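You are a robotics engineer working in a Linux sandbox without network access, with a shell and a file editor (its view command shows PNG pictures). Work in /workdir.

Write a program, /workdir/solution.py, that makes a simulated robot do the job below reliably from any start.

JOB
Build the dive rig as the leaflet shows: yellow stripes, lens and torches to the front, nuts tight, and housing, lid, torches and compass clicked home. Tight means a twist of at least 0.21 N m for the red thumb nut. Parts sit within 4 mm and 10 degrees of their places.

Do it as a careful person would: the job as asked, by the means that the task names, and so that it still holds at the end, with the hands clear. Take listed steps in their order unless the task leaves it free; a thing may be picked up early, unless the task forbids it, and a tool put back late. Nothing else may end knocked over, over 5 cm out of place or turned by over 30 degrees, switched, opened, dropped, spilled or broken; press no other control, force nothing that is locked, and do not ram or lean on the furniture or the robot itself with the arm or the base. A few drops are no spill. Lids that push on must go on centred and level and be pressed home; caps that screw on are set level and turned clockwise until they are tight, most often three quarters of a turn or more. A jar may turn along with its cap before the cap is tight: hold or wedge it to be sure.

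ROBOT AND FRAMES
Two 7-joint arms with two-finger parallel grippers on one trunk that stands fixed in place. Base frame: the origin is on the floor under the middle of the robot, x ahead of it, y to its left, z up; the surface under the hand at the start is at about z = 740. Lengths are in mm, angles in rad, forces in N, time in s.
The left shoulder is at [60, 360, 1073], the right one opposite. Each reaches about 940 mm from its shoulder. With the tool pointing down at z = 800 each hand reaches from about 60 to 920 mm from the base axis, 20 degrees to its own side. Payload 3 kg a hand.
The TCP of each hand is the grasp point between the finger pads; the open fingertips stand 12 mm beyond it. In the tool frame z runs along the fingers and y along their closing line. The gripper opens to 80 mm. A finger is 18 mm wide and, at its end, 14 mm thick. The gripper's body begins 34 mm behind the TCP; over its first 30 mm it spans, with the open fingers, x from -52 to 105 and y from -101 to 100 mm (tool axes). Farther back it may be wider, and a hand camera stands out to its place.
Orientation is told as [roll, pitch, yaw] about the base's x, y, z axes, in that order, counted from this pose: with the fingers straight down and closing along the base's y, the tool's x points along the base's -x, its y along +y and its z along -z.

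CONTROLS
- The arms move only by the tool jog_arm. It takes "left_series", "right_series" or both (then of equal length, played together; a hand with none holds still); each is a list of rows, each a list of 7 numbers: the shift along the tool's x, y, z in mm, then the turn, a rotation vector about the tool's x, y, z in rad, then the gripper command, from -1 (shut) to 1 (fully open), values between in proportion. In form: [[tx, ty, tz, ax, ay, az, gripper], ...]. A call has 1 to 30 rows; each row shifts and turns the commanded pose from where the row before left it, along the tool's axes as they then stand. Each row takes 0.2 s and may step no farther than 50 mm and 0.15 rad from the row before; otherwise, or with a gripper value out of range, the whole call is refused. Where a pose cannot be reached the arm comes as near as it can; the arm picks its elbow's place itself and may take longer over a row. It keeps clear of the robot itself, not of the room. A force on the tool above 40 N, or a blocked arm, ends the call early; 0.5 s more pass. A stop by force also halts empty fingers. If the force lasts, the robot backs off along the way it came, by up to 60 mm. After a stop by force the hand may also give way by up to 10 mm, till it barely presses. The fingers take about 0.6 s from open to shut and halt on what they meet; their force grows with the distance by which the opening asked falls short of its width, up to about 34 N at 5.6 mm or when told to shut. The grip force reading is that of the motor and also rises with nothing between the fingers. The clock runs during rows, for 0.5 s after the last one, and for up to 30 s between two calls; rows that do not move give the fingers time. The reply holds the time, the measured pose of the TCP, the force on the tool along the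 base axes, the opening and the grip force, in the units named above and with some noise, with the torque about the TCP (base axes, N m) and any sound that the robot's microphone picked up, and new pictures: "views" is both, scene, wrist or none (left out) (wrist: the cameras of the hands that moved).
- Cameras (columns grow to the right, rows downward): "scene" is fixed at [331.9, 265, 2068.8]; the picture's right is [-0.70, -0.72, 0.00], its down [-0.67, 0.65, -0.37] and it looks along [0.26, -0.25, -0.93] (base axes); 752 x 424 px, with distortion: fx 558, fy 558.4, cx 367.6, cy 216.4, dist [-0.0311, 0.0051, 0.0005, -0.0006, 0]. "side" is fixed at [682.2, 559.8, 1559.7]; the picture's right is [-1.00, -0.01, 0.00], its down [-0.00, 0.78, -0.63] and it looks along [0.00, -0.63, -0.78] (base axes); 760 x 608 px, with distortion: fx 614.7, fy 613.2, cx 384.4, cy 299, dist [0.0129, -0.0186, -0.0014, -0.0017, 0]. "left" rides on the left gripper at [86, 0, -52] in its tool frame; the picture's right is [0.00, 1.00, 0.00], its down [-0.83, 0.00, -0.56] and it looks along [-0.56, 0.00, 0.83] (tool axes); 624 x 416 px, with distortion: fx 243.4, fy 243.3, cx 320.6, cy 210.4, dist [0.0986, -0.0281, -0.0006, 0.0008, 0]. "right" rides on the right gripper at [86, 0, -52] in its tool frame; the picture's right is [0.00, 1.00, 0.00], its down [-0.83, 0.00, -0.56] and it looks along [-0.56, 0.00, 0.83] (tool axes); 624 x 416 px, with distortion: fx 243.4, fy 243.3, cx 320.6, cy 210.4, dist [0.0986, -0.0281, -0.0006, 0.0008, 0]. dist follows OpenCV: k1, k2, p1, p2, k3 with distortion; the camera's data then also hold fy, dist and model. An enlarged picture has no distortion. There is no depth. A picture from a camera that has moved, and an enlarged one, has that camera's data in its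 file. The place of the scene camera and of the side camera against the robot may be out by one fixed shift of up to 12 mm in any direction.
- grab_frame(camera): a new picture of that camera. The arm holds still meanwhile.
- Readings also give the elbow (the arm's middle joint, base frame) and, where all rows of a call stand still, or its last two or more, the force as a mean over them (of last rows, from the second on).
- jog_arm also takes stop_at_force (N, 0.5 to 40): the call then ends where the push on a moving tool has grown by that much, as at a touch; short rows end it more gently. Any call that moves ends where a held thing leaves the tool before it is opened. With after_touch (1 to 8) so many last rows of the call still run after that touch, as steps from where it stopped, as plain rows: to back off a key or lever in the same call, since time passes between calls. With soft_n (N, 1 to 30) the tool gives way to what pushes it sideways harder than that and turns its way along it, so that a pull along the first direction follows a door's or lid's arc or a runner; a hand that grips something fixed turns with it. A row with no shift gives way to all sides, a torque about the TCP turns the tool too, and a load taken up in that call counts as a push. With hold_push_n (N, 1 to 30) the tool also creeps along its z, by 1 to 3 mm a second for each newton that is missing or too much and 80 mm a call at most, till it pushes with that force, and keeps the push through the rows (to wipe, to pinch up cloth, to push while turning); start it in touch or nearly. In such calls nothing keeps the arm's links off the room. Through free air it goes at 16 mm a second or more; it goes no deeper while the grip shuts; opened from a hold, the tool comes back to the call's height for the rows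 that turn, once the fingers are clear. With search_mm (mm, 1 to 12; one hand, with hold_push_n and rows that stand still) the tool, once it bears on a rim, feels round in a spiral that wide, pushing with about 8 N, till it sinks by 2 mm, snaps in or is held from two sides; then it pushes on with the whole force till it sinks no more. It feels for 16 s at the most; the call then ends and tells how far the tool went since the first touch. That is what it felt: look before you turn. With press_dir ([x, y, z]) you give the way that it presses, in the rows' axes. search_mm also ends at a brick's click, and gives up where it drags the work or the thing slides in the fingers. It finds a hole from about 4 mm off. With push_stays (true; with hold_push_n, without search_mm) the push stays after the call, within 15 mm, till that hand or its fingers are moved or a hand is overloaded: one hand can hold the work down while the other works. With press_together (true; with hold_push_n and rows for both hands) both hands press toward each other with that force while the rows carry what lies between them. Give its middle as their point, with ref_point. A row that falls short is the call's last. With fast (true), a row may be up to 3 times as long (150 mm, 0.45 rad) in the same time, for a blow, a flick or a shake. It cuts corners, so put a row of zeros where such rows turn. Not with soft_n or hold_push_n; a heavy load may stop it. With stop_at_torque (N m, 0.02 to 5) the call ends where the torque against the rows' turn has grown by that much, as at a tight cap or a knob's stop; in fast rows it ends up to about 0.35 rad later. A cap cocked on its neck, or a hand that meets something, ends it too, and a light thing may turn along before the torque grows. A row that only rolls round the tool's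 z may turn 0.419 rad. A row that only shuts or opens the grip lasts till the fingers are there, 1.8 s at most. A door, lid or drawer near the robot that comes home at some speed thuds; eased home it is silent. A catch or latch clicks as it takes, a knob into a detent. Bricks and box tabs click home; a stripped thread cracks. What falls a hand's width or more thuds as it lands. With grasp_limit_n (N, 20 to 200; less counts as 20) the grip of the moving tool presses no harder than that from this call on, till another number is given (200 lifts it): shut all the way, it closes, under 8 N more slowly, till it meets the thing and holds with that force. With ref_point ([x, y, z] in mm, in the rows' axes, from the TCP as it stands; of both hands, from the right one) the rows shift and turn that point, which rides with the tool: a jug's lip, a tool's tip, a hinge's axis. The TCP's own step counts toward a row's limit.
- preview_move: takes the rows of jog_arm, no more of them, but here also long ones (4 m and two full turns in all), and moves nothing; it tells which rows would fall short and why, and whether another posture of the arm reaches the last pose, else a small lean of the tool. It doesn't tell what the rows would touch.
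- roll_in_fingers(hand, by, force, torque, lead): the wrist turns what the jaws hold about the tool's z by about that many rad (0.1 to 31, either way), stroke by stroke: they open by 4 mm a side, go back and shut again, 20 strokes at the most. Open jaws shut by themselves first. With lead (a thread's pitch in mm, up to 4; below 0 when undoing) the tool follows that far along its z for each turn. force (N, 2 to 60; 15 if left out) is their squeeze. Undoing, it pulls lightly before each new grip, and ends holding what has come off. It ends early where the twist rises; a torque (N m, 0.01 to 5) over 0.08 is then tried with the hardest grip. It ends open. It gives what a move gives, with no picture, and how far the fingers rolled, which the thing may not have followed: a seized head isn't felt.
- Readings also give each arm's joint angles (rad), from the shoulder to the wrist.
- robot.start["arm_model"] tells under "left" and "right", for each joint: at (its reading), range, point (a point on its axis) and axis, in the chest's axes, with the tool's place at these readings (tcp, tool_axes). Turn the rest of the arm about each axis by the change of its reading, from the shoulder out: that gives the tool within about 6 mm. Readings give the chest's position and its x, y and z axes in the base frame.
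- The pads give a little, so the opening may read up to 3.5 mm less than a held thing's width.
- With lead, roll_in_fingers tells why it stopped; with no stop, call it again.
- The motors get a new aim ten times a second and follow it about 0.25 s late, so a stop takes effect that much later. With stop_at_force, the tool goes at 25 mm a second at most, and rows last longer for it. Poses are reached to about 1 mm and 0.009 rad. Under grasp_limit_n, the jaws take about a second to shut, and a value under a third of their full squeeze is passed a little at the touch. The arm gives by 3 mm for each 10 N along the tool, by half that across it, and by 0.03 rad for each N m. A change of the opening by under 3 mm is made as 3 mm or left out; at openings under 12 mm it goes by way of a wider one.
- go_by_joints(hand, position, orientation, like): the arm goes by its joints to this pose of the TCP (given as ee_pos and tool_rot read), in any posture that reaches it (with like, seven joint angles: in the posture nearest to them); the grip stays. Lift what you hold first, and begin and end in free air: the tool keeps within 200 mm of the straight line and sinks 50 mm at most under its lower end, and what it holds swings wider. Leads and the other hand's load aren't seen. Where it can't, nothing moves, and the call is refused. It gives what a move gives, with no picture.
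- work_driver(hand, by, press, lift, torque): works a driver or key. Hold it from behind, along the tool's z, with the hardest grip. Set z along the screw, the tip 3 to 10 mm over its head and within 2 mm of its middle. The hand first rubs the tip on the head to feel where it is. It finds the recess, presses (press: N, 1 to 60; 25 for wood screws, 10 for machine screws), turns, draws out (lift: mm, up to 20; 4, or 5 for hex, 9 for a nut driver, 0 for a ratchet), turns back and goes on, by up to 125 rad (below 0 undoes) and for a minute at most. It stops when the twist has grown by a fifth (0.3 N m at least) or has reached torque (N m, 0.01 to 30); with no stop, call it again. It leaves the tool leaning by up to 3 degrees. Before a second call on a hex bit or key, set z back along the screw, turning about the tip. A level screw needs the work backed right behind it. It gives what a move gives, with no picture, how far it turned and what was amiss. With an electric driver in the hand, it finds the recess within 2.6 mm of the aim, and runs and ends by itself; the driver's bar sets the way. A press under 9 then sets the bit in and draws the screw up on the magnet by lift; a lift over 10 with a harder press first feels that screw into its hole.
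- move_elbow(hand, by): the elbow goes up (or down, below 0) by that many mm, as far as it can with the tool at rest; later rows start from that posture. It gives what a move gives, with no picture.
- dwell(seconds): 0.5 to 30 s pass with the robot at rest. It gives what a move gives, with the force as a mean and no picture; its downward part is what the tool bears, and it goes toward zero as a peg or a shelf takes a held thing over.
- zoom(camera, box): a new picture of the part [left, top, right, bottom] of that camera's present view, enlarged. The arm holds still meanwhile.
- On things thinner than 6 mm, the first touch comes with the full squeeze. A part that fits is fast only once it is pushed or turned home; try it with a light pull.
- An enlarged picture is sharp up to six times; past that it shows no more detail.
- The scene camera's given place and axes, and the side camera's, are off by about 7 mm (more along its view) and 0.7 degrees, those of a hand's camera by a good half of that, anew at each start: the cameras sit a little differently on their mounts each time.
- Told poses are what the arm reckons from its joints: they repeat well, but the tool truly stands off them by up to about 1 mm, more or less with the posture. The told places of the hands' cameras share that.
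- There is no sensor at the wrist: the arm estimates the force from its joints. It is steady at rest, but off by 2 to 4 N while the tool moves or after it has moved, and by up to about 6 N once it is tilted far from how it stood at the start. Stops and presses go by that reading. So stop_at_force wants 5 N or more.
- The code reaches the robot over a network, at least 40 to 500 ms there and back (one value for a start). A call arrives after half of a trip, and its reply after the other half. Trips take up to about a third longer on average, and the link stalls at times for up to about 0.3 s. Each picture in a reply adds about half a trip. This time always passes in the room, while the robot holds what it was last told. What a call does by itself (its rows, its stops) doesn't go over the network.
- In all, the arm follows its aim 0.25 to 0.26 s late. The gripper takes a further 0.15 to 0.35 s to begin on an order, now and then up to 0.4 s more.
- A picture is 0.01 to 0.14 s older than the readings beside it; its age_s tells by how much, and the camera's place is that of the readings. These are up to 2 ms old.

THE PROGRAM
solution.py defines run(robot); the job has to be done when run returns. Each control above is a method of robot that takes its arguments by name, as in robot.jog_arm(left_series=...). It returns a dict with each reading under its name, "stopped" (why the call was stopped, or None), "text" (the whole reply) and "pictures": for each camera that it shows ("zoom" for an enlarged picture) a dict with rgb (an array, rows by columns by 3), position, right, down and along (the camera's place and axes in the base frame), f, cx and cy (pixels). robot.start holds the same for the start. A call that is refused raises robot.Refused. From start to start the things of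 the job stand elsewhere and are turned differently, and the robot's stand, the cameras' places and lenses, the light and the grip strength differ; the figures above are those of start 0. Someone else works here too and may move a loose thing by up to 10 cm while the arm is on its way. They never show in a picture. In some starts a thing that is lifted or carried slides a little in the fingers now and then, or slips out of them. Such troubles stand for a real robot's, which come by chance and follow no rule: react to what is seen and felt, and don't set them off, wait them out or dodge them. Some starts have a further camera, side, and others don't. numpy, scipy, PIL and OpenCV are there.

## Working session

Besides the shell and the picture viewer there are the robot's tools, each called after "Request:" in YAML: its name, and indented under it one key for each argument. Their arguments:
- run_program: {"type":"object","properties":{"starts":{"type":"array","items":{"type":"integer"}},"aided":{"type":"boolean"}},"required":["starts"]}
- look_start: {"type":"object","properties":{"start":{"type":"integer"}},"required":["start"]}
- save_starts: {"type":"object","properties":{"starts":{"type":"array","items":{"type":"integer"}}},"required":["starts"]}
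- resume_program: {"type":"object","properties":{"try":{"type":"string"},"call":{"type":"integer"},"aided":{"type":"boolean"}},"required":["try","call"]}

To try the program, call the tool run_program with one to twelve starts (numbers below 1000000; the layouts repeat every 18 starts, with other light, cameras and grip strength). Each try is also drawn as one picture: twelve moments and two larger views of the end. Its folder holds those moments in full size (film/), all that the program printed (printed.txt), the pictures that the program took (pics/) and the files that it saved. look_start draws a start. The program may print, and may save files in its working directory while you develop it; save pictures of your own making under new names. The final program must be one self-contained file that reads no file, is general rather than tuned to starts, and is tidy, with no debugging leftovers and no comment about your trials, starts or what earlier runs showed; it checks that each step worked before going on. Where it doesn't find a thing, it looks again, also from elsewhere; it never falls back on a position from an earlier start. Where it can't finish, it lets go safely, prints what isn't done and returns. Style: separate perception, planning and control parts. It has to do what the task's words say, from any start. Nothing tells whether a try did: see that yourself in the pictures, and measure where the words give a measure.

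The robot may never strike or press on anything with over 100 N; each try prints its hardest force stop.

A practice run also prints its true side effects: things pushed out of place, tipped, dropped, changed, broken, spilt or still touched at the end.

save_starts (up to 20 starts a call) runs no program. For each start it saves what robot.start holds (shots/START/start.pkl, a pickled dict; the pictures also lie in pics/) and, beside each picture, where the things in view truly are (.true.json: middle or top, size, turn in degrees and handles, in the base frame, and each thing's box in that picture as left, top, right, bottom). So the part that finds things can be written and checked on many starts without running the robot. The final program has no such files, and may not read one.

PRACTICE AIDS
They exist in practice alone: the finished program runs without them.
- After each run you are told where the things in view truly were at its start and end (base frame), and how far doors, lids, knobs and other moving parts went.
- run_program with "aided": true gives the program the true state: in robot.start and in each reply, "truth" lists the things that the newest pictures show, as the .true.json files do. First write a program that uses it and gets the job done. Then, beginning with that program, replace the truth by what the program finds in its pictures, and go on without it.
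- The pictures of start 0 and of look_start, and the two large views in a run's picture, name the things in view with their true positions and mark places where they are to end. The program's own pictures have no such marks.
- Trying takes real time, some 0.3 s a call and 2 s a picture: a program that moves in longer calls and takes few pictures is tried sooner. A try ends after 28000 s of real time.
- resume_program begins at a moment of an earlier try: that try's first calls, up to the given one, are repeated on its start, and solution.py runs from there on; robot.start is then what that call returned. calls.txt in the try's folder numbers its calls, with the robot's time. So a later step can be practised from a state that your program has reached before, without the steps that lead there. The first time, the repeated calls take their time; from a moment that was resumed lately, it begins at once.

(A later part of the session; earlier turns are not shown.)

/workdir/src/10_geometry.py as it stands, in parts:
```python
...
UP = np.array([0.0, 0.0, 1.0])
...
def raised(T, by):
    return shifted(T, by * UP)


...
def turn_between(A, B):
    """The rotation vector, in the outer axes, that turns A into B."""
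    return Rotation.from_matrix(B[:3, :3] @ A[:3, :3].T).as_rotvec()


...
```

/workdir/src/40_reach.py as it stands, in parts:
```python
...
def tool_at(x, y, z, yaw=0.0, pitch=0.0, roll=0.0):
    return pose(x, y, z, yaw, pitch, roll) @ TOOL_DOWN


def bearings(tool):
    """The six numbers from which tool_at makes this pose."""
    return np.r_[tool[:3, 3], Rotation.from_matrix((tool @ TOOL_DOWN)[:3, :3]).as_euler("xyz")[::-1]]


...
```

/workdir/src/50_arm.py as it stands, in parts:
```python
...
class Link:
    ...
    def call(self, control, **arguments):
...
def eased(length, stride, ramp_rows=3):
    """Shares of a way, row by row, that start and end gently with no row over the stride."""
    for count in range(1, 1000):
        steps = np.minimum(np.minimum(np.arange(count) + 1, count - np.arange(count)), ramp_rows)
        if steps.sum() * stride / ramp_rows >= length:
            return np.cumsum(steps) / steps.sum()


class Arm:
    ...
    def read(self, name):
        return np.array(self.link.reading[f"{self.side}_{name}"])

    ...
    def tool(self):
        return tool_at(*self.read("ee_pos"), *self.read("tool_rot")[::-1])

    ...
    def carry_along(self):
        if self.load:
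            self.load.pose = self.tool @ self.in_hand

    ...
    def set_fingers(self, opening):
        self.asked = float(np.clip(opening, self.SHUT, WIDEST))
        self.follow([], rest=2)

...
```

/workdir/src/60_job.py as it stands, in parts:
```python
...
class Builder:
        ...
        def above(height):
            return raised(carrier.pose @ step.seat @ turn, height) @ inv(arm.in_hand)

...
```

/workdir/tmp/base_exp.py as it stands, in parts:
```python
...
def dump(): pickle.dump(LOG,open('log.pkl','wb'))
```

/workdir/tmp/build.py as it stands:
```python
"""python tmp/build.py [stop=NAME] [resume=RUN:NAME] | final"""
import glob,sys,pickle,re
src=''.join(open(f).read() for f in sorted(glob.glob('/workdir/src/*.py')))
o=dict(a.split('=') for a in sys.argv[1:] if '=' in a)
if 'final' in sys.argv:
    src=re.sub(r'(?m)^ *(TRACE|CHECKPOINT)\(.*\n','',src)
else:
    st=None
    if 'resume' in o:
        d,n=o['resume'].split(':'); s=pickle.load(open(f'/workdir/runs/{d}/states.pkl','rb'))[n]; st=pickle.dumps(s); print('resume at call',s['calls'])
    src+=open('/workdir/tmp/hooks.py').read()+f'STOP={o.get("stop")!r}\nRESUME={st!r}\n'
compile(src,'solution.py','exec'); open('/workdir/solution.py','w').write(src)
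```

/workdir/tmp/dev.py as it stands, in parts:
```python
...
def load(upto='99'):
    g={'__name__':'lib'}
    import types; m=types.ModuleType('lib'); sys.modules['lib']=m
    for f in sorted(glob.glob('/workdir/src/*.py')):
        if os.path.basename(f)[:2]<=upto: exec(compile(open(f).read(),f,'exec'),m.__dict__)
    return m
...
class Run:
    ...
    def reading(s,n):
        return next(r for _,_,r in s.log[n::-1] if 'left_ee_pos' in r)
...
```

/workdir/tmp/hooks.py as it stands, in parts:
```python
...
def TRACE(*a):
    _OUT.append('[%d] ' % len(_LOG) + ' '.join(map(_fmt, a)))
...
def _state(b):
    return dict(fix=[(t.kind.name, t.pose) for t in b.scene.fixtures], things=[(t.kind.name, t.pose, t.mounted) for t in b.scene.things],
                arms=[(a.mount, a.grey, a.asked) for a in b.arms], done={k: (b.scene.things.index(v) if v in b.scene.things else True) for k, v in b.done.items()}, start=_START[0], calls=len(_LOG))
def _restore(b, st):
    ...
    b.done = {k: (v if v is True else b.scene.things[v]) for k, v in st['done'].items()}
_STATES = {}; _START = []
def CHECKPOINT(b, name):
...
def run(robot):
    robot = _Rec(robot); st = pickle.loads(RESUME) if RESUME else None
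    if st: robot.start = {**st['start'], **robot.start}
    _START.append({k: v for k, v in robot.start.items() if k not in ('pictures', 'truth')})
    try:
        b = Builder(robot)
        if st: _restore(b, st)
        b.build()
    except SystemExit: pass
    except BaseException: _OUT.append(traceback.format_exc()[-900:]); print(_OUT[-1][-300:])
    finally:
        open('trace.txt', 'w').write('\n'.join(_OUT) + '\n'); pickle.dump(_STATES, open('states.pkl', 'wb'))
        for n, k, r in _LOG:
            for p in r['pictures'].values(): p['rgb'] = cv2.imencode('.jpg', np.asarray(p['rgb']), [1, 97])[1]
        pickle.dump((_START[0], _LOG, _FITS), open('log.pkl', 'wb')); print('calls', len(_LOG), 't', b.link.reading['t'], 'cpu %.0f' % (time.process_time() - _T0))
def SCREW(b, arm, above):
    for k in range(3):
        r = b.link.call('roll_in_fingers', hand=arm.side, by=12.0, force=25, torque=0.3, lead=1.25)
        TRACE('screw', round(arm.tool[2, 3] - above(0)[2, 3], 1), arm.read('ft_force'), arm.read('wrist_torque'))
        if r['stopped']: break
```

```bash
cd /workdir; cat src/50_arm.py src/60_job.py
```

```text
# ----------------------------------------------------------------------------
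# Control: one arm
# ----------------------------------------------------------------------------

class Trouble(Exception):
    """Something did not go as planned."""


class Link:
    """The robot and its newest readings."""

    def __init__(self, robot):
        self.robot, self.reading = robot, robot.start
        self.clicks = 0

    def call(self, control, **arguments):
        try:
            reply = getattr(self.robot, control)(**arguments)
        except self.robot.Refused as refusal:
            raise Trouble(f"{control} was refused: {refusal}") from None
        if "left_ee_pos" in reply:
            self.reading = reply
        self.clicks += any(line.startswith("heard") and ("snap" in line or "click" in line)
                           for line in reply["text"].splitlines())
        return reply


def eased(length, stride, ramp_rows=3):
    """Shares of a way, row by row, that start and end gently with no row over the stride."""
    for count in range(1, 1000):
        steps = np.minimum(np.minimum(np.arange(count) + 1, count - np.arange(count)), ramp_rows)
        if steps.sum() * stride / ramp_rows >= length:
            return np.cumsum(steps) / steps.sum()


class Arm:
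    """An arm with its gripper and its camera."""
    SHUT = 0.0
    FINGER_BOX = [135, 235, 505, 415]

    def __init__(self, link, side):
        self.link, self.side = link, side
        start = link.reading
        chest = pose(*start["chest position"])
        chest[:3, :3] = np.transpose(start["chest axes"])
        self.linkage = Linkage(start["arm_model"][side], chest)
        self.asked = float(WIDEST)
        self.mount, self.grey = CAMERA_MOUNT, None
        self.load = None
        self.in_hand = None

    def read(self, name):
        return np.array(self.link.reading[f"{self.side}_{name}"])

    @property
    def tool(self):
        return tool_at(*self.read("ee_pos"), *self.read("tool_rot")[::-1])

    @property
    def width(self):
        return float(self.read("width"))

    @property
    def push(self):
        """The upward force on the tool."""
        return float(self.read("ft_force")[2])

    def follow(self, way, rest=1, **options):
        """Lead the tool through these poses, a row each. Tells why it stopped, if it did."""
        steps = [inv(A) @ B for A, B in zip([self.tool] + way, way)] + [np.eye(4)] * rest
        rows = [[*D[:3, 3].tolist(), *Rotation.from_matrix(D[:3, :3]).as_rotvec().tolist(),
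                 self.asked / 40 - 1] for D in steps]
        stopped = None
        while rows and not stopped:
            count = 30 if len(rows) <= 30 or len(rows) > 33 else 26
            stopped = self.link.call("jog_arm", **{f"{self.side}_series": rows[:count]}, **options)["stopped"]
            rows = rows[count:]
        self.carry_along()
        return stopped

    def carry_along(self):
        if self.load:
            self.load.pose = self.tool @ self.in_hand

    def line(self, goal, start=None, stride=40.0):
        start = self.tool if start is None else start
        length = max(gap_between(start, goal), stride * norm(turn_between(start, goal)) / 0.1)
        return [blend(start, goal, share) for share in eased(length, stride)]

    def sweep(self, start, goal):
        """A straight way, as a function of its share, on which the wrist turns within its range."""
        a, b = bearings(start), bearings(goal)
        b[3] = a[3] + self.linkage.turn_to(start, self.read("joint angles"), goal)
        length = max(norm(b[:3] - a[:3]), np.abs(b[3:] - a[3:]).sum() * 45 / 0.14)
        return (lambda share: tool_at(*(a + share * (b - a)))), length

    def go(self, way):
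        """Move through free air."""
        stopped = self.follow(way)
        if stopped or gap_between(self.tool, way[-1]) > 6 or norm(turn_between(self.tool, way[-1])) > 0.05:
            raise Trouble(f"the {self.side} arm did not get through ({stopped})")

    def feel(self, goal, force=9.0, slow=0.0):
        """Move straight till a touch, slowly over the last bit. Tells whether it touched."""
        start, length = self.tool, gap_between(self.tool, goal)
        brisk = max(1 - slow / max(length, 0.1), 0.0)
        count = int(max(brisk * length / 8, norm(turn_between(start, goal)) / 0.03)) + 1
        shares = np.r_[np.linspace(0, brisk, count + 1)[1:] if brisk else [],
                       np.linspace(brisk, 1, int(min(slow, length) / 1.2) + 2)[1:] if slow else []]
        return bool(self.follow([blend(start, goal, share) for share in shares], stop_at_force=force))

    def set_fingers(self, opening):
        self.asked = float(np.clip(opening, self.SHUT, WIDEST))
        self.follow([], rest=2)

    def view(self, picture):
        view = View(picture, self.tool @ self.mount, self.grey)
        view.blockers = [(finger_shape(round(self.width)), self.tool)]
        return view

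    def wide_view(self):
        return self.view(self.link.call("grab_frame", camera=self.side)["pictures"][self.side])

    def zoomed_view(self, box):
        return self.view(self.link.call("zoom", camera=self.side, box=box)["pictures"]["zoom"])

    def view_of(self, points):
        """An enlarged view that takes in these points."""
        local = apply(inv(self.tool @ self.mount), points)
        uv = np.clip(local[:, :2] / np.maximum(local[:, 2:], 20) * 243 + [312, 208], 0, [624, 416])
        size = np.clip((np.ptp(uv, axis=0) / [3, 2]).max() * 1.1 + 15, 60, 208) * np.array([3, 2])
        corner = np.clip((uv.min(axis=0) + uv.max(axis=0) - size) / 2, 0, [624, 416] - size)
        return self.zoomed_view(np.r_[corner, corner + size].astype(int).tolist())

    def calibrate(self):
        """Learn how the camera sits and how it shows the table. Tells whether that worked."""
        shots = []
        for opening in (60, 20):
            self.set_fingers(opening)
            picture = self.link.call("zoom", camera=self.side, box=self.FINGER_BOX)["pictures"]["zoom"]
            shots.append((View(picture), (opening + self.width) / 2))
        self.set_fingers(WIDEST)
        self.grey = np.median(self.wide_view().rgb[20:110, 200:420], axis=(0, 1))
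        mount = camera_mount(shots)
        self.mount = self.mount if mount is None else mount
        return mount is not None


# ----------------------------------------------------------------------------
# Control: the job
# ----------------------------------------------------------------------------

class Builder:
    """Builds the rig step by step, with one arm at a time."""
    SURVEY_BOX = [125, 60, 515, 320]
    HOVER = 70.0

    def __init__(self, robot):
        self.link = Link(robot)
        self.arms = [Arm(self.link, side) for side in ("left", "right")]
        self.scene = Scene()
        self.done = {}

    # Moving about

    def travel(self, arm, goal):
        """Rise, cross over all that is in the way, and stop above the goal or at it."""
        for other in self.arms:
            if other is not arm and other.linkage.side * other.tool[1, 3] < 380:
                self.park(other)
        self.cross(arm, goal)

    def cross(self, arm, goal):
        start, height = arm.tool, TABLE + 200
        if self.scene.fixtures:
            course, length = arm.sweep(start, goal)
            load = apply(arm.in_hand, arm.load.kind.shape.shell[::3]) if arm.load else np.zeros((0, 3))
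            height = Relief(self.scene, but=[arm.load]).cruise(
                [course(share) for share in np.linspace(0, 1, int(length / 12) + 2)], round(arm.width), load)
        top, end = (raised(T, max(height - T[2, 3], 0)) for T in (start, goal))
        course, length = arm.sweep(top, end)
        way = arm.line(top) if gap_between(start, top) > 2 else []
        arm.go(way + [course(share) for share in eased(length, 45)])

    def park(self, arm):
        home = tool_at(340, arm.linkage.side * 400, TABLE + 320)
        self.cross(arm, home)
        easy = arm.linkage.postures(home[None])[0][0]
        if np.abs(arm.read("joint angles") - easy).max() > 0.8:
            self.link.call("go_by_joints", hand=arm.side, position=home[:3, 3].tolist(),
                           orientation=[0, 0, 0], like=easy.tolist())

    # Looking

    def survey(self):
        """Calibrate the cameras and find the trays and the things."""
        wide, close = [], []
        for arm in self.arms:
            for y in (330, 110):
                self.travel(arm, tool_at(610, arm.linkage.side * y, TABLE + 340, pitch=0.22))
                if arm.mount is CAMERA_MOUNT:
                    arm.calibrate()
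                wide.append(arm.wide_view())
                close.append(arm.zoomed_view(self.SURVEY_BOX))
        if not self.scene.find_fixtures(wide):
            raise Trouble("the trays were not found")
        self.scene.find(close)
        self.scene.find(wide)

    def search(self, kind):
        """Look from place after place till a loose thing of this kind is known."""
        x = self.scene.bench[0, 3]
        for ahead, y, yaw in product((200, 20), (110, -110, 330, -330), (0,)):
            if self.scene.named(kind.name):
                return
            arm = self.arms[y < 0]
            self.travel(arm, tool_at(x + ahead, y, TABLE + 270, yaw, 0.25))
            self.scene.find([arm.wide_view()])
        if not self.scene.named(kind.name):
            raise Trouble(f"no {kind.name} was found")

    # Taking and setting down

    def take(self, thing, plan):
        """Pick a thing up. Tells whether it was still where the plan has it."""
        arm, before = plan.arm, thing.pose
        self.travel(arm, raised(thing.pose @ plan.pick.tool, self.HOVER))
        if not self.scene.confirm_round([arm.wide_view()], thing):
            if thing in self.scene.things:
                self.scene.things.remove(thing)
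            return False
        grip = thing.pose @ plan.pick.tool
        lack = Relief(self.scene, but=[thing]).hand_lack(grip, plan.pick.opening)
        TRACE("take", thing.kind.name, arm.side, bearings(grip).round(2), plan.pick.opening, lack.round(1).tolist())
        if gap_between(before, thing.pose) > 8 or lack[:, 0].max() > 1.5:
            return False
        arm.set_fingers(plan.pick.opening)
        if not arm.feel(raised(grip, 22)):
            if not self.scene.confirm([arm.wide_view()], thing) or gap_between(grip, thing.pose @ plan.pick.tool) > 5:
                arm.go(arm.line(raised(arm.tool, self.HOVER)))
                return False
            grip = thing.pose @ plan.pick.tool
            arm.feel(grip, slow=10)
        if gap_between(arm.tool, grip) > 2.5:
            arm.go(arm.line(raised(arm.tool, self.HOVER)))
            raise Trouble(f"the hand met something on its way to the {thing.kind.name}")
        arm.set_fingers(arm.SHUT)
        TRACE("gripped", arm.width, (arm.tool[:3, 3] - grip[:3, 3]).round(1))
        if not -4.5 < arm.width - plan.grasp.width < 1.5 or arm.width < 1:
            self.let_go(arm, plan.pick.opening)
            raise Trouble(f"the fingers missed the {thing.kind.name}")
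        held = inv(plan.pick.tool)
        held[[0, 2], 3] = (inv(arm.tool) @ thing.pose)[[0, 2], 3]
        arm.load, arm.in_hand = thing, held
        arm.follow(arm.line(raised(arm.tool, 20), stride=10), rest=0)
        return True

    def let_go(self, arm, opening, rise=HOVER):
        arm.set_fingers(opening)
        arm.load = None
        arm.go(arm.line(raised(arm.tool, rise), stride=25))

    def check_hold(self, arm, views):
        """See how the thing sits in the fingers."""
        thing = arm.load
        if arm.width < 1 or not self.scene.follow_held(views, thing, arm.tool):
            raise Trouble(f"the {thing.kind.name} is not in the fingers as it was")
        arm.in_hand = inv(arm.tool) @ thing.pose

    def set_down(self, plan):
        """Stand the held thing on the table."""
        arm, thing, goal = plan.arm, plan.arm.load, plan.place.goal
        self.travel(arm, raised(goal @ inv(arm.in_hand), 25))
        self.check_hold(arm, [arm.wide_view()])
        arm.feel(raised(goal @ inv(arm.in_hand), 10))
        arm.feel(raised(goal @ inv(arm.in_hand), -3), slow=8)
        TRACE("set down", (thing.pose[:3, 3] - goal[:3, 3]).round(1), arm.push)
        self.let_go(arm, arm.width + Planner.LET_GO)
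        thing.pose = goal
        self.scene.confirm([arm.wide_view()], thing)

    def fetch(self, kind, goal, slide=0.0, most_tilt=1.1):
        """Take up a thing of this kind in a grasp that can bring it to the goal."""
        for _ in range(8):
            self.search(kind)
            planners = [Planner(self.scene, thing) for thing in self.scene.named(kind.name)]
            plans = [(p.transfer(self.arms, goal, slide, most_tilt), p.thing) for p in planners]
            direct = any(plan for plan, _ in plans)
            if not direct:
                plans = [(p.by_way_of_table(self.arms, goal, slide, most_tilt), p.thing) for p in planners]
            plans = [(plan, thing) for plan, thing in plans if plan]
            if not plans:
                raise Trouble(f"there is no way to take the {kind.name}")
            plan, thing = min(plans, key=lambda pair: pair[0].cost)
            TRACE("plan", kind.name, direct, round(plan.cost, 1), plan.place.drop)
            if self.take(thing, plan):
                if direct:
                    return plan
                self.set_down(plan)
        raise Trouble(f"the {kind.name} could not be taken")

    # Mounting

    def follow_rig(self, views):
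        if not self.scene.follow_rig(views) and not self.scene.follow_rig(views, 4):
            raise Trouble("the rig is not where it was")

    def sight_past(self, arm, hover):
        """See the rig from before and behind it, past a part that hides it from straight above."""
        views = []
        for side in (1, -1):
            self.travel(arm, shifted(hover, side * 105 * self.scene.bench[:3, 1]))
            for view in (arm.wide_view(), arm.view_of(apply(self.scene.bench, KINDS["base"].shape.edge))):
                view.blockers.append(arm.load.body)
                views.append(view)
        self.follow_rig(views)

    def sight(self, arm, step, carrier):
        """See both the held part and the rig in the same pictures."""
        seat = carrier.pose @ step.seat
        shape = arm.load.kind.shape
        views = [arm.wide_view(),
                 arm.view_of(np.r_[apply(arm.load.pose, shape.edge), apply(raised(seat, step.entry), shape.edge)])]
        self.check_hold(arm, views)
        if not step.hides_rig:
            self.follow_rig(views)
        if carrier.kind.name != "base":
            self.scene.follow_carrier(views, carrier)

    def insert(self, plan, step, carrier):
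        """Line the held part up with its seat and lower it in. Tells how far above the seat it ended."""
        arm, thing = plan.arm, plan.arm.load
        turn = inv(carrier.pose @ step.seat) @ plan.place.goal

        def above(height):
            return raised(carrier.pose @ step.seat @ turn, height) @ inv(arm.in_hand)

        if step.hides_rig:
            self.sight_past(arm, above(step.entry + 25))
        self.travel(arm, above(step.entry + 15))
        for height in (14, 4, 4):
            self.sight(arm, step, carrier)
            miss = (above(0)[:2, 3] - arm.tool[:2, 3])
            TRACE("miss", miss.round(2), turn_between(arm.tool, above(0)).round(3))
            if arm.tool[2, 3] < above(step.entry + 6)[2, 3]:
                if norm(miss) < 0.4:
                    break
                arm.feel(above(step.entry + 10))
            arm.feel(above(step.entry + height))
        free = arm.push
        place = Planner(self.scene, thing).place_held(arm, inv(arm.in_hand), arm.width, carrier.pose @ step.seat @ turn, step.slide)
        drop = plan.place.drop
        TRACE("drop", drop, place and place.drop)
        arm.feel(above(step.entry - 4), slow=7)
        touched = arm.feel(above(drop if drop > 1.5 else -2), slow=6)
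        height = arm.tool[2, 3] - above(0)[2, 3]
        TRACE("inserted", touched, round(height, 1), arm.read("ft_force"), free)
        if step.clicks:
            arm.feel(raised(arm.tool, -14), force=float(np.clip(30 - (arm.push - free), 5, 30)), slow=14)
            TRACE("pressed", round(arm.tool[2, 3] - above(0)[2, 3], 1), arm.read("ft_force"), self.link.clicks)
            arm.follow(arm.line(raised(arm.tool, max(arm.push - free, 0) * 0.3)))
        if step.screws:
            SCREW(self, arm, above)
        self.let_go(arm, arm.width + Planner.LET_GO, rise=45)
        thing.pose, thing.mounted = carrier.pose @ step.seat @ turn, True
        views = [arm.wide_view(), arm.view_of(apply(thing.pose, thing.kind.shape.edge))]
        self.scene.follow_rig(views)
        result = fit_pose(views, [thing.body], [1, 1, 3, 0.03, 0.03, 0.04], self.scene.bodies(but=[thing]))
        TRACE("seated", thing.kind.name, result)

    def place_base(self):
        plan = self.fetch(KINDS["base"], self.scene.bench)
        base = plan.arm.load
        self.set_down(plan)
        base.mounted = True

    def mount(self, step):
        carrier = self.scene.named(step.carrier, mounted=True)[0]
        plan = self.fetch(KINDS[step.part], carrier.pose @ step.seat, step.slide, 0.05 if step.screws else 1.1)
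        self.insert(plan, step, carrier)

    def build(self):
        if not self.scene.fixtures:
            self.survey()
        CHECKPOINT(self, "base")
        if not self.scene.named("base", mounted=True):
            self.place_base()
        for number, step in enumerate(STEPS):
            if number not in self.done:
                CHECKPOINT(self, f"{number}_{step.part}")
                self.mount(step)
                self.done[number] = True
        for arm in self.arms:
            self.park(arm)


def run(robot):
    Builder(robot).build()
```

```bash
cd /workdir; ls runs; cat tmp/tr.sh; W=330 tmp/tr.sh 016 | tail -40; cat tmp/v.py | head -40
```

```text
002_start0
003_start0
004_start0
005_start0
006_start0
007_start0
008_start0
010_start0
011_start1
011_start11
011_start12
011_start14
011_start16
011_start17
011_start2
011_start4
011_start8
011_start9
012_start0
013_start0
014_start0
015_start0
016_start0
#!/bin/bash
# tr.sh RUN [from-pattern] [to-pattern]
sed -n "/${2:-.}/,/${3:-ZZZ}/p" /workdir/runs/$1*/trace.txt | grep -v "confirm\|^   *[~^Fsr]" | sed 's/ @.*//; s/stopped in row.*|/STOP |/' | cut -c1-${W:-150}
[0] ===== 8_bar t=416.5 cpu 0
[0] plan bar True 5.10 0.00
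[3] take bar right [ 714.16 -406.62  764.08    3.14   -0.     -0.02] 52 [[-0.7, 0.1, 1.6, 4.6], [-14.0, -12.5, 28.6, 28.6]]
[8] gripped 35.80 [-0.2 -0.2  0.3]
[15] rig #6 e0.69 c0.86 n846 in0.9 x=-1.05,-1.64,-1.29,-0.004
[18] held bar #7 e0.73 c0.89 n1025 in0.6 x=-0.019,-0.18,-0.1,-0.003,-0.005,0.001
[18] miss [0.11 0.92] [-0.008  0.002  0.001]
[21] held bar #8 e0.72 c0.89 n1025 in0.6 x=0.034,-0.008,0.004,-0.001,0,0
[21] miss [-0.3  -0.05] [-0.003 -0.005  0.001]
[24] held bar #9 e0.74 c0.89 n1025 in0.6 x=-0.032,-0,0.001,-0,-0,-0
[24] miss [-0.2  -0.28] [0.004 0.001 0.001]
[24] drop 0.00 0.00
[26] inserted False 0.20 [-1.1 -0.6  5.8] -2.00
[30] rig #10 e0.75 c0.88 n1278 in0.9 x=-0.31,0.21,0.46,0.001
[30] seated bar #11 e0.78 c0.87 n1075 in0.8 x=-0.023,-0.01,0.33,0.004,-0.005,-0
[30] ===== 9_nut t=465.4 cpu 8
[30] plan nut True 1.20 0.00
[32] take nut right [ 672.1  -325.64  759.96    0.      0.      0.  ] 46 [[-3.0, -3.0, -3.0, 0.4], [-33.3, -32.5, -31.0, -9.6]]
[37] gripped 29.20 [ 0.4 -0.5  0.7]
[41] held nut #17 e0.80 c1.00 n214 in1.0 x=-1.39,-0.071,1.4,-0.006,0.009,-0
[41] rig #18 e0.74 c0.88 n1523 in0.9 x=0.13,-0.007,0.14,-0
[41] miss [-0.64 -0.92] [-0.003 -0.016 -0.002]
[44] held nut #19 e0.82 c1.00 n214 in1.0 x=-0.026,0.013,0.017,-0.002,-0,-0
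[44] rig #20 e0.73 c0.92 n1356 in0.8 x=0.41,0.2,-0.37,0.001
[44] miss [0.02 0.55] [-0.001 -0.001 -0.001]
[47] held nut #21 e0.82 c0.98 n214 in1.0 x=0.024,0.001,-0.021,-0.001,0,-0
[47] rig #22 e0.71 c0.89 n1177 in0.8 x=-0.15,-0.46,0.026,-0.001
[47] miss [ 0.2  -0.19] [ 0.003  0.004 -0.002]
[47] drop 0.00 0.00
[49]    ! jog_arm 497.80 STOP | 
[49] inserted True 7.70 [0.5 0.4 2.1] 1.40
[50]    ! roll_in_fingers 550.40  | fingers rolled: 12.008 / strokes: 6
[50] screw 6.20 [2.  0.  0.4] [ 0.02  0.39 -0.05]
[51]    ! roll_in_fingers 595.10  | fingers rolled: 12.008 / strokes: 5
[51] screw 6.40 [0.6 1.8 0.1] [-0.02  0.15  0.03]
[52]    ! roll_in_fingers 647.40  | fingers rolled: 12.008 / strokes: 5
[52] screw 5.50 [2.9 1.2 1.3] [-0.06  0.42  0.12]
[56] rig #23 e0.62 c0.92 n1485 in1.0 x=-0.036,-0.019,1.29,0.001
[56] seated nut #24 e0.81 c0.84 n258 in1.0 x=-0.64,0.5,-0.049,0,0.004,-0.007
[56] ===== 10_nut t=650.5 cpu 10
"""v.py RUN fits... -> m1.png ; v.py RUN c A B ; v.py RUN p calls..."""
from dev import *
R=Run(sys.argv[1]); a=sys.argv[2:]
if a[0]=='c': R.calls(int(a[1]),int(a[2]))
elif a[0]=='p': sheet([R.view(int(n)-1).rgb[::-1,::-1,::-1] for n in a[1:]],'/workdir/tmp/m1.png',2,a[1:])
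else:
    ims=[(im,k) for k in a for im in R.show(int(k))]; sheet([i for i,k in ims],'/workdir/tmp/m1.png',2,[k for i,k in ims])
```

View /workdir/start0/pics/000_side.png

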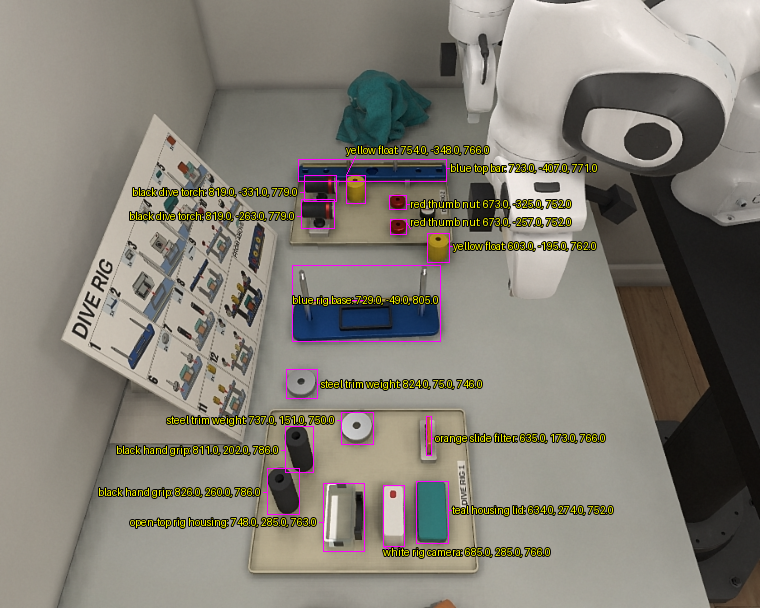

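```bash
cd /workdir; ls runs/016_start0; head -3 runs/016_start0/calls.txt | cut -c1-200; tail -30 runs/016_start0/calls.txt | cut -c1-140; cat runs/016_start0/printed.txt | tail -5; python - <<'E'
import pickle
s,log,f=pickle.load(open('runs/016_start0/log.pkl','rb'))
print(s['arm_model']['right']['range'], s['arm_model']['right']['axis'][6], s['arm_model']['right']['tool_axes'])
print(log[51][2]['text'])
E
```

```text
calls.txt
film
film.png
log.pkl
pics
printed.txt
solution.py
states.pkl
trace.txt
1 2.5 s jog_arm
2 4.9 s jog_arm
3 6.2 s jog_arm
271 463.8 s jog_arm
272 465.4 s jog_arm
273 465.6 s grab_frame
274 465.8 s zoom
275 470.6 s jog_arm
276 470.7 s grab_frame
277 472.1 s jog_arm
278 478.1 s jog_arm
279 478.2 s grab_frame
280 481.5 s jog_arm
281 483.0 s jog_arm
282 484.4 s jog_arm
283 489.1 s jog_arm
284 489.3 s grab_frame
285 489.6 s zoom
286 491.4 s jog_arm
287 491.6 s grab_frame
288 491.8 s zoom
289 493.5 s jog_arm
290 493.7 s grab_frame
291 493.9 s zoom
292 496.6 s jog_arm
293 497.8 s jog_arm
294 550.4 s roll_in_fingers
295 595.1 s roll_in_fingers
296 647.4 s roll_in_fingers
297 648.9 s jog_arm
298 650.5 s jog_arm
299 650.7 s grab_frame
300 650.9 s zoom
calls 56 t 650.5 cpu 10
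[[-2.86234, 2.86234], [-1.72788, 1.72788], [-2.86234, 2.86234], [0.10472, 3.03687], [-2.86234, 2.86234], [-0.57596, 3.12414], [-3.64774, 2.07694]] [-0.0018, 0.0003, -1.0] [[-1.0, -0.0009, 0.0018], [-0.0009, 1.0, 0.0003], [-0.0018, 0.0003, -1.0]]
t: 647.4
left_ee_pos: [340.2, 399.9, 1059.7]
left_tool_rot: [-0.002, 0.0, 0.002]
left_ft_force: [-0.1, -0.9, 0.5]
left_mean force: [0.18, -0.82, 0.88]
left_wrist_torque: [0.08, 0.0, 0.07]
left_width: 37.2
left_grip_force: 0.0
left_joint angles: [-0.044, -0.885, -0.093, 2.845, -0.077, 1.18, -0.072]
left_elbow: [-133.1, 359.1, 1337.0]
right_ee_pos: [472.9, 93.0, 877.3]
right_tool_rot: [-0.012, -0.019, -0.962]
right_ft_force: [2.9, 1.2, 1.3]
right_mean force: [1.97, 1.19, 0.85]
right_wrist_torque: [-0.06, 0.42, 0.12]
right_width: 44.4
right_grip_force: 0.1
right_joint angles: [1.133, 0.478, -0.312, 1.963, 0.187, 0.745, 1.676]
right_elbow: [174.1, -176.2, 1317.0]
chest position: [-0.0, -0.1, 1073.0]
chest axes: [[1.0, 0.0, 0.0], [0.0, 1.0, 0.0], [0.0, 0.0, 1.0]]
fingers rolled: 12.008
strokes: 5
```

```bash
cd /workdir; python - <<'E'
import re,pickle
s=pickle.load(open('runs/016_start0/states.pkl','rb'))
for k in s:
    if s[k]['calls']<244: s[k]['calls']+=244
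pickle.dump(s,open('runs/016_start0/states.pkl','wb'))
h=open('tmp/hooks.py').read()
h=h.replace("start=_START[0], calls=len(_LOG))","start=_START[0], calls=len(_LOG) + _OFFSET[0])")
h=h.replace("_STATES = {}; _START = []","_STATES = {}; _START = []; _OFFSET = [0]")
h=h.replace("    if st: robot.start = {**st['start'], **robot.start}\n","    if st: robot.start = {**st['start'], **robot.start}; _OFFSET[0] = st['calls']\n")
h=h[:h.index('def SCREW')]+'''def SCREW(b, arm, above):
    seat = above(0) @ arm.in_hand
    x, y, z = seat[:3, 3] + 18.5 * UP
    arm.load = None
    total = 0; first = 10 not in b.done and 9 not in b.done
    tq = lambda: arm.read('wrist_torque')[2]
    for k in range(10):
        arm.set_fingers(36)
        arm.follow([tool_at(x, y, z, bearings(arm.tool)[3])], rest=0)
        arm.roll(arm.linkage.low[6] + 0.25 - arm.read('joint angles')[6])
        arm.follow([tool_at(x, y, z, bearings(arm.tool)[3])], rest=0)
        t0 = tq()
        arm.set_fingers(28)
        arm.follow([raised(arm.tool, -1)], rest=1)
        j = arm.read('joint angles')[6]; t1 = tq(); f1 = arm.read('ft_force')
        want = arm.linkage.high[6] - 0.25 - j
        if not first: want = min(want, 33 - total)
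        stopped = arm.roll(want, stop_at_torque=0.15)
        total += arm.read('joint angles')[6] - j
        TRACE('stroke', round(total, 2), t0, t1, tq(), f1, arm.read('ft_force'), arm.width, arm.read('grip_force'), (arm.tool[:3, 3] - [x, y, z]).round(1), b.link.reading['t'])
        if stopped and total > 30 or not first and total > 32.5: break
    if first:
        arm.set_fingers(36); t0 = tq(); arm.roll(-2.0); arm.set_fingers(0); t1 = tq(); j = arm.read('joint angles')[6]
        TRACE('zero', t0, t1)
        for k in range(20):
            arm.roll(0.06)
            TRACE('tighten', round(arm.read('joint angles')[6] - j, 3), tq(), arm.read('ft_force'))
            if abs(tq() - t1) > 0.36: break
    else:
        r = b.link.call('roll_in_fingers', hand=arm.side, by=12.0, force=25, torque=0.3, lead=1.25)
        TRACE('screw', round(arm.tool[2, 3] - z, 1), arm.read('ft_force'), arm.read('wrist_torque'))
    arm.asked = 36
'''
open('tmp/hooks.py','w').write(h)

a=open('src/50_arm.py').read()
old=a[a.index("    def follow(self, way, rest=1"):a.index("    def carry_along")]
new='''    def jog(self, steps, **options):
        """Play these shifts and turns, a row each. Tells why the arm stopped, if it did."""
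        rows = [[*np.round(step, 5).tolist(), self.asked / 40 - 1] for step in steps]
        stopped = None
        while rows and not stopped:
            count = 30 if len(rows) <= 30 or len(rows) > 33 else 26
            stopped = self.link.call("jog_arm", **{f"{self.side}_series": rows[:count]}, **options)["stopped"]
            rows = rows[count:]
        self.carry_along()
        return stopped

    def follow(self, way, rest=1, **options):
        """Lead the tool through these poses."""
        moves = [inv(A) @ B for A, B in zip([self.tool] + way, way)] + [np.eye(4)] * rest
        return self.jog([np.r_[D[:3, 3], turn_between(np.eye(4), D)] for D in moves], **options)

    def roll(self, angle, stride=0.41, **options):
        """Turn the tool about its own axis; seen from above, a positive angle is clockwise."""
        turns = np.diff(np.r_[0, eased(abs(angle), stride, 2)]) * angle
        return self.jog([[0, 0, 0, 0, 0, turn] for turn in turns], **options)

'''
a=a.replace(old,new); open('src/50_arm.py','w').write(a)
E
python tmp/build.py resume=016_start0:9_nut
```

```text
resume at call 274
```

Request:
resume_program:
  try: "016_start0"
  call: 274

```text
start 0: the program ran to its end; ended at 961 s after 303 calls; force stops 0; side effects: none; picture: runs/017_start0/film.png
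truly, at the start (base frame, mm): blue rig base middle [729.0, -49.0, 805.0], turned 3.0 degrees; steel trim weight middle [824.0, 75.0, 746.0], turned 3.0 degrees; black hand grip middle [826.0, 260.0, 786.0], turned -134.0 degrees; steel trim weight middle [737.0, 151.0, 750.0], turned -2.0 degrees; black hand grip middle [811.0, 202.0, 786.0], turned -42.0 degrees; white rig camera middle [685.0, 285.0, 766.0], turned -90.0 degrees; orange slide filter middle [635.0, 173.0, 766.0], turned -90.0 degrees; blue top bar middle [723.0, -407.0, 771.0], turned 0.0 degrees; yellow float middle [603.0, -195.0, 762.0], turned 79.0 degrees; yellow float middle [754.0, -348.0, 766.0], turned -121.0 degrees; open-top rig housing middle [748.0, 285.0, 763.0], turned -90.0 degrees; teal housing lid middle [634.0, 274.0, 752.0], turned 89.0 degrees; red thumb nut middle [673.0, -257.0, 752.0], turned -90.0 degrees; red thumb nut middle [673.0, -325.0, 752.0], turned -90.0 degrees; black dive torch middle [819.0, -263.0, 779.0], turned -90.0 degrees; black dive torch middle [819.0, -331.0, 779.0], turned -90.0 degrees
truly, at the end (base frame, mm): blue rig base middle [473.0, 1.0, 805.0], turned -90.0 degrees; steel trim weight middle [474.0, -91.0, 758.0], turned 47.0 degrees; black hand grip middle [474.0, -91.0, 806.0], turned -134.0 degrees; steel trim weight middle [472.0, 93.0, 758.0], turned 89.0 degrees; black hand grip middle [474.0, 93.0, 806.0], turned 108.0 degrees; white rig camera middle [478.0, 0.0, 778.0], turned -91.0 degrees; orange slide filter middle [453.0, 1.0, 785.0], turned 90.0 degrees; blue top bar middle [474.0, 1.0, 865.0], turned -90.0 degrees; yellow float middle [475.0, -45.0, 878.0], turned 78.0 degrees; yellow float middle [474.0, 47.0, 878.0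], turned -121.0 degrees; open-top rig housing middle [472.0, 1.0, 771.0], turned -90.0 degrees; teal housing lid middle [477.0, 1.0, 798.0], turned 90.0 degrees; red thumb nut middle [473.0, -91.0, 864.0], turned -152.0 degrees; red thumb nut middle [473.0, 93.0, 865.0], turned 16.0 degrees; black dive torch middle [819.0, -263.0, 779.0], turned -90.0 degrees; black dive torch middle [474.0, 135.0, 879.0], turned -90.0 degrees
83, in let_go
    arm.go(arm.line(raised(arm.tool, rise), stride=25))
    ~~~~~~^^^^^^^^^^^^^^^^^^^^^^^^^^^^^^^^^^^^^^^^^^^^^
  File "solution.py", line 1523, in go
    raise Trouble(f"the {self.side} arm did not get through ({stopped})")
<run_path>.Trouble: the right arm did not get through (None)

calls 303 t 961.2 cpu 16
```

```bash
cd /workdir; ls runs | tail -3; W=260 tmp/tr.sh 017 "inserted" | head -150
```

```text
015_start0
016_start0
017_start0
[21] inserted True 7.40 [ 0.7 -0.7  1.8] 1.50
[28] stroke 4.52 0.10 0.12 0.08 [ 0.6 -0.5  3.1] [ 0.2 -0.5  0.4] 29.60 20.7 [-0.5  0.4 -0.5] 512.50
[35]    ! jog_arm 523.10 STOP | 
[35] stroke 5.15 0.01 0.03 -0.10 [ 0.1 -0.3  2.9] [-0.4 -0.1  1.4] 29.40 20.0 [-0.3  0.2  0.3] 523.10
[42]    ! jog_arm 531.40 STOP | 
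[42] stroke 5.46 -0.03 -0.06 0.07 [-0.7  0.3  2.3] [2.  0.4 1.6] 29.40 19.9 [-0.5  0.1 -0. ] 531.40
[49]    ! jog_arm 541.30 STOP | 
[49] stroke 7.78 0.01 0.01 0.10 [-2.3 -2.2  0.8] [-0.2  0.8 -0.3] 29.20 20.2 [-0.4  0.3 -1.4] 541.30
[56]    ! jog_arm 551.00 STOP | 
[56] stroke 8.94 0.02 0.04 -0.02 [ 0.2 -1.   2.7] [0.6 1.2 0. ] 29.60 19.3 [ 0.2 -0.1 -0.6] 551.00
[63] stroke 13.63 0.13 0.09 -0.12 [-1.3  1.   1.8] [ 0.7  1.1 -0.1] 28.80 18.6 [-0.2 -0.  -1.4] 561.90
[70]    ! jog_arm 572.00 STOP | 
[70] stroke 13.89 -0.02 -0.11 0.13 [-3.6 -0.7  2.7] [0.6 2.7 1.4] 28.80 19.0 [-0.6  0.1  0.2] 572.00
[77] stroke 18.61 0.13 0.16 -0.04 [-1.7  2.   1.8] [-1.   0.8  1.9] 29.20 19.1 [ 0.1 -0.  -0.6] 582.40
[84] stroke 23.05 0.02 0.07 -0.05 [1.3 2.1 0.1] [1.8 1.9 0.6] 29.60 19.4 [-0.1 -0.3 -1.3] 596.40
[91]    ! jog_arm 610.20 STOP | 
[91] stroke 26.68 -0.02 0.05 -0.01 [-0.4 -1.   2.3] [ 2.   3.1 -0.7] 29.40 19.3 [-0.9  0.1 -0.5] 610.20
[94] zero -0.04 0.19
[95] tighten 0.06 0.05 [ 1.9 -0.5  0.2]
[96] tighten 0.11 0.06 [ 0.1 -0.1  0.5]
[97] tighten 0.17 0.07 [0.6 0.5 0.2]
[98] tighten 0.23 -0.04 [ 2.1  1.  -0.7]
[99] tighten 0.28 0.07 [1.2 2.4 0.4]
[100] tighten 0.34 0.18 [ 0.6 -0.4  0.4]
[101] tighten 0.40 0.02 [ 0.8  1.4 -0.2]
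[102] tighten 0.45 0.12 [ 0.6 -0.6  0.4]
[103] tighten 0.51 0.00 [ 1.1  0.6 -0.8]
[104] tighten 0.56 0.12 [ 1.5 -0.4  0.1]
[105] tighten 0.61 0.13 [ 0.4 -0.1 -0.3]
[106] tighten 0.67 0.03 [1.6 0.6 0.6]
[107] tighten 0.72 -0.06 [ 0.   0.1 -0.1]
[108] tighten 0.78 -0.11 [ 0.1 -0.2  0.1]
[109] tighten 0.84 0.12 [-0.3  0.9  1.1]
[110] tighten 0.89 0.06 [ 1.5 -0.3  1.2]
[111] tighten 0.95 -0.05 [ 0.5 -0.3  0.4]
[112] tighten 1.00 -0.13 [2.6 1.3 1.5]
[113] tighten 1.06 0.00 [0.5 0.4 0.9]
[114] tighten 1.10 0.16 [-0.9  2.9  0.3]
[118] rig #11 e0.73 c0.91 n1450 in0.7 x=0.22,-0.055,0.52,-0.002
[118] seated nut #12 e0.80 c0.89 n254 in1.0 x=-0.85,0.42,1.58,0,0.003,-0
[118] ===== 10_nut t=635.5 cpu 3
[118] plan nut True 0.70 0.00
[120] take nut right [ 673.01 -257.65  759.98    1.31    0.      0.  ] 46 [[-3.0, -3.0, -3.0, 8.0], [-43.2, -11.6, -7.1, -4.1]]
[125] gripped 28.40 [0.6 0.8 0.1]
[129] held nut #18 e0.82 c1.00 n206 in1.0 x=-1.65,0.15,0.59,0.016,0.007,-0
[129] rig #19 e0.75 c0.86 n1521 in1.0 x=-0.69,-0.084,0.055,0.002
[129] miss [ 0.08 -0.21] [ 0.013  0.007 -0.004]
[132] held nut #20 e0.84 c1.00 n206 in1.0 x=-0.019,0.022,0,0.006,0,0
[132] rig #21 e0.73 c0.86 n1358 in1.0 x=0.21,0.21,-0.28,-0
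[132] miss [-0.76  0.55] [0.012 0.001 0.005]
[135] held nut #22 e0.83 c0.99 n206 in1.0 x=0.008,-0.001,-0.006,0.002,-0,0
[135] rig #23 e0.71 c0.88 n1170 in1.0 x=-0.12,-0.38,0.21,0.002
[135] miss [-0.1  -0.52] [ 0.002  0.003 -0.002]
[137] drop 0.00 0.00
[139]    ! jog_arm 668.60 STOP | 
[139] inserted True 7.30 [0.9 1.2 0.1] 1.00
[146] stroke 4.93 0.07 0.07 0.07 [-2.5 -1.9  2.5] [0.8 0.1 5. ] 29.60 19.2 [-0.1 -0.5 -0.2] 681.60
[153] stroke 9.77 0.11 0.12 -0.12 [1.9 2.2 1.7] [1.1 2.2 1. ] 28.80 19.2 [-0.2 -0.4 -0.6] 694.00
[160] stroke 14.60 0.18 0.08 0.09 [2.7 1.8 1.4] [ 1.  -0.2 -1.2] 29.60 20.0 [-0.2  0.2 -1. ] 707.00
[167]    ! jog_arm 718.90 STOP | 
[167] stroke 16.22 0.03 0.03 0.01 [ 1.   0.8 -0.9] [ 1.3 -0.5 -0.2] 28.80 17.8 [-0.5  0.2 -0.7] 718.90
[174] stroke 21.19 0.16 0.17 -0.01 [0.9 0.8 2.2] [3.2 0.5 0.1] 29.40 19.8 [ 0.1 -0.6 -1.3] 729.70
[181] stroke 26.04 -0.01 0.15 0.00 [ 3.7 -1.7  2.4] [ 3.6 -2.   4.1] 28.80 19.1 [ 0.1 -0.6 -1. ] 742.50
[188]    ! jog_arm 753.50 STOP | 
[188] stroke 26.61 0.00 -0.04 0.07 [1.4 0.5 2.4] [1.7 0.2 0.2] 29.40 19.6 [ 0.2 -0.3 -0.3] 753.50
[195] stroke 31.66 0.08 0.06 0.13 [2.6 0.  2.7] [ 4.  -0.1  0.1] 28.80 19.0 [-0.1 -0.2 -1.3] 764.40
[202] stroke 32.96 0.13 0.26 0.13 [1.1 0.6 3.6] [ 2.4 -0.7  2.2] 29.20 19.0 [ 0.3 -0.7 -0.1] 775.40
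[203]    ! roll_in_fingers 802.20 the twist at the wrist rose to the torque asked for | fingers rolled: 3.892 / strokes: 4 / stopped: the twist at the wrist rose to the torque asked for
[203] screw -0.90 [1.1 1.4 1. ] [-0.04  0.29  0.12]
[207] rig #24 e0.69 c0.81 n1451 in1.0 x=0.83,-0.19,0.18,0.005
[207] seated nut #25 e0.85 c0.86 n258 in1.0 x=-0.49,-0.77,0.076,-0.002,0.003,0.01
[207] ===== 11_compass t=805.2 cpu 5
[207] plan compass True 1.20 0.00
[209] take compass right [ 616.01 -290.93  765.     -0.53    0.      0.  ] 46 [[-8.0, -8.0, -8.0, -8.0], [-48.3, -47.5, -46.0, -43.0]]
[214] gripped 27.60 [0.  0.  0.2]
[218] held compass #29 e0.89 c0.94 n338 in1.0 x=-1.01,-0.087,0.96,-0.002,-0.005,-0.006
[218] rig #30 e0.72 c0.89 n1623 in1.0 x=-0.11,0.29,-0.12,-0.001
[218] carrier bar #31 e0.75 c0.88 n1264 in1.0 x=-0.084,0.17,-0.25,-0
[218] miss [-0.84  0.97] [-0.004  0.002 -0.004]
[221] held compass #32 e0.86 c0.89 n340 in1.0 x=-0.032,0.03,0.012,-0.001,0,0
[221] rig #33 e0.72 c0.89 n1424 in1.0 x=-0.29,-0.12,-0.089,-0
[221] carrier bar #34 e0.76 c0.88 n1018 in0.9 x=-0.052,0.12,-0.13,0
[221] miss [ 0.21 -0.29] [-0.005  0.004 -0.004]
[224] held compass #35 e0.86 c0.91 n340 in1.0 x=0.042,-0.004,-0.031,-0.001,0,-0
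[224] rig #36 e0.71 c0.91 n1274 in1.0 x=0.2,-0.089,0.1,0.002
[224] carrier bar #37 e0.75 c0.94 n883 in0.9 x=-0.032,0.12,-0.12,0.001
[224] miss [0.18 0.32] [0.009 0.004 0.005]
[224] drop 0.00 0.00
[226] inserted False 1.30 [ 0.8 -0.5  8.1] 1.80
[227]    ! jog_arm 841.90 STOP | heard: snap
[227] pressed -0.10 [ 0.3 -0.7  3.6] 1
[232] rig #38 e0.73 c0.85 n1429 in1.0 x=-0.42,0.017,0.19,-0.002
[232] seated compass #39 e0.85 c0.97 n390 in1.0 x=-0.01,-0.049,0.15,0.001,-0.004,0.005
[232] ===== 12_float t=846.1 cpu 9
[232] plan float True 0.50 0.00
[234] take float right [ 752.81 -348.13  779.39    0.      0.      0.  ] 52 [[-22.4, -22.4, -22.4, -22.4], [-10.9, -10.2, -8.7, -5.7]]
[239] gripped 35.80 [-1.3  0.6  0.1]
[243] held float #44 e0.88 c1.00 n320 in1.0 x=-1.25,-0.038,1.36,0.003,0.003,-0
[243] rig #45 e0.75 c0.87 n1266 in1.0 x=0.034,0.1,-0.39,-0.001
[243] carrier bar #46 e0.79 c0.86 n924 in1.0 x=-0.062,0.044,-0.045,-0
[243] miss [-0.47  0.23] [ 0.003 -0.008 -0.002]
[246] held float #47 e0.89 c1.00 n320 in1.0 x=-0.016,-0.011,-0.008,0,0,-0.001
[246] rig #48 e0.72 c0.84 n1136 in1.0 x=0.38,-0.18,0.085,0.001
[246] carrier bar #49 e0.76 c0.81 n785 in1.0 x=-0.041,0.043,-0.026,-0
[246] miss [-0.66  0.2 ] [ 0.004  0.004 -0.003]
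[249] held float #50 e0.90 c1.00 n320 in1.0 x=-0.02,0.008,0.026,-0,0,-0
[249] rig #51 e0.73 c0.82 n1021 in1.0 x=-0.11,0.28,-0.035,-0
[249] carrier bar #52 e0.76 c0.77 n671 in0.9 x=-0.055,0.015,0.009,0
[249] miss [ 0.32 -0.45] [-0.001 -0.002  0.005]
[251] drop 0.00 0.00
[253] inserted False 0.20 [ 1.3 -0.9  5.5] 2.50
[257] rig #53 e0.70 c0.89 n1417 in1.0 x=0.52,-0.23,0.24,-0.001
[257] seated float #54 e0.89 c0.99 n344 in1.0 x=0.14,0.46,-0.036,-0.002,-0.001,0.02
[257] ===== 13_float t=884.9 cpu 11
[257] plan float True 0.20 0.00
[259] take float right [ 602.3  -195.35  775.44    0.      0.      0.  ] 52 [[-12.7, -11.9, -10.4, -7.4], [-58.7, -57.9, -56.4, -53.4]]
[264] gripped 35.20 [-0.4  0.8  0.2]
[268] held float #57 e0.91 c1.00 n320 in1.0 x=-0.87,-0.027,1.03,-0.002,0.001,0
[268] rig #58 e0.74 c0.87 n1220 in1.0 x=-0.49,0.01,0.11,0.001
[268] carrier bar #59 e0.77 c0.88 n870 in0.9 x=-0.019,0.014,0.019,-0
[268] miss [-1.29  1.44] [-0.004 -0.01  -0.002]
[271] held float #60 e0.90 c1.00 n320 in1.0 x=-0.015,-0.003,0.019,-0,0.001,-0
[271] rig #61 e0.72 c0.79 n1097 in1.0 x=0.09,-0.37,-0.19,0
[271] carrier bar #62 e0.76 c0.79 n746 in0.9 x=-0.049,0.005,0.036,-0
[271] miss [ 0.24 -0.1 ] [-0.002  0.001 -0.002]
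[274] held float #63 e0.89 c1.00 n320 in1.0 x=0.03,0.015,-0.019,0,-0.001,-0
[274] rig #64 e0.74 c0.78 n999 in1.0 x=0.068,0.22,-0.082,0
[274] carrier bar #65 e0.78 c0.74 n651 in0.9 x=-0.061,0.059,-0.021,-0
[274] miss [-0.26  0.08] [-0.002  0.001 -0.002]
[274] drop 0.00 0.00
[276] inserted False -0.00 [0.3 0.7 6.1] 1.30
[280] rig #66 e0.70 c0.89 n1377 in1.0 x=0.11,0.1,0.17,-0
[280] seated float #67 e0.90 c1.00 n344 in1.0 x=0.41,-0.033,0.086,0,-0.001,0.002
[280] ===== 14_torch t=920.1 cpu 14
[280] plan torch True 1.10 0.00
[282] take torch right [ 819.58 -331.02  795.24   -0.      0.      0.  ] 46 [[-13.2, -12.4, -8.7, 3.2], [-18.8, -18.1, -16.6, -13.6]]
[287] gripped 28.80 [ 0.4  0.4 -0.1]
[291] held torch #71 e0.86 c0.92 n552 in1.0 x=-1.03,-0.024,0.97,0.001,0.004,0.004
[291] rig #72 e0.75 c0.88 n1533 in1.0 x=-0,0.003,0.27,0.002
[291] carrier bar #73 e0.77 c0.92 n1058 in0.7 x=-0.043,-0.019,0.095,0
[291] miss [-2.86 -1.87] [-0.002 -0.006  0.008]
[294] held torch #74 e0.86 c0.95 n550 in1.0 x=0.001,-0.023,-0.028,0.001,-0.001,0.001
[294] rig #75 e0.72 c0.87 n1512 in0.9 x=-0.091,0.053,-0.44,-0.001
[294] carrier bar #76 e0.75 c0.89 n1023 in0.6 x=0.003,0.054,0.036,0.001
[294] miss [-0.23  0.24] [0.003 0.001 0.001]
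[297] held torch #77 e0.86 c0.94 n550 in1.0 x=0.025,0.011,-0.011,0.001,-0,-0
[297] rig #78 e0.71 c0.88 n1429 in0.9 x=0.45,-0.37,0.21,-0.001
[297] carrier bar #79 e0.74 c0.89 n951 in0.6 x=-0.014,0.12,-0.033,0.001
[297] miss [-0.06  0.1 ] [-0.001  0.006  0.002]
[297] drop 0.00 0.00
```

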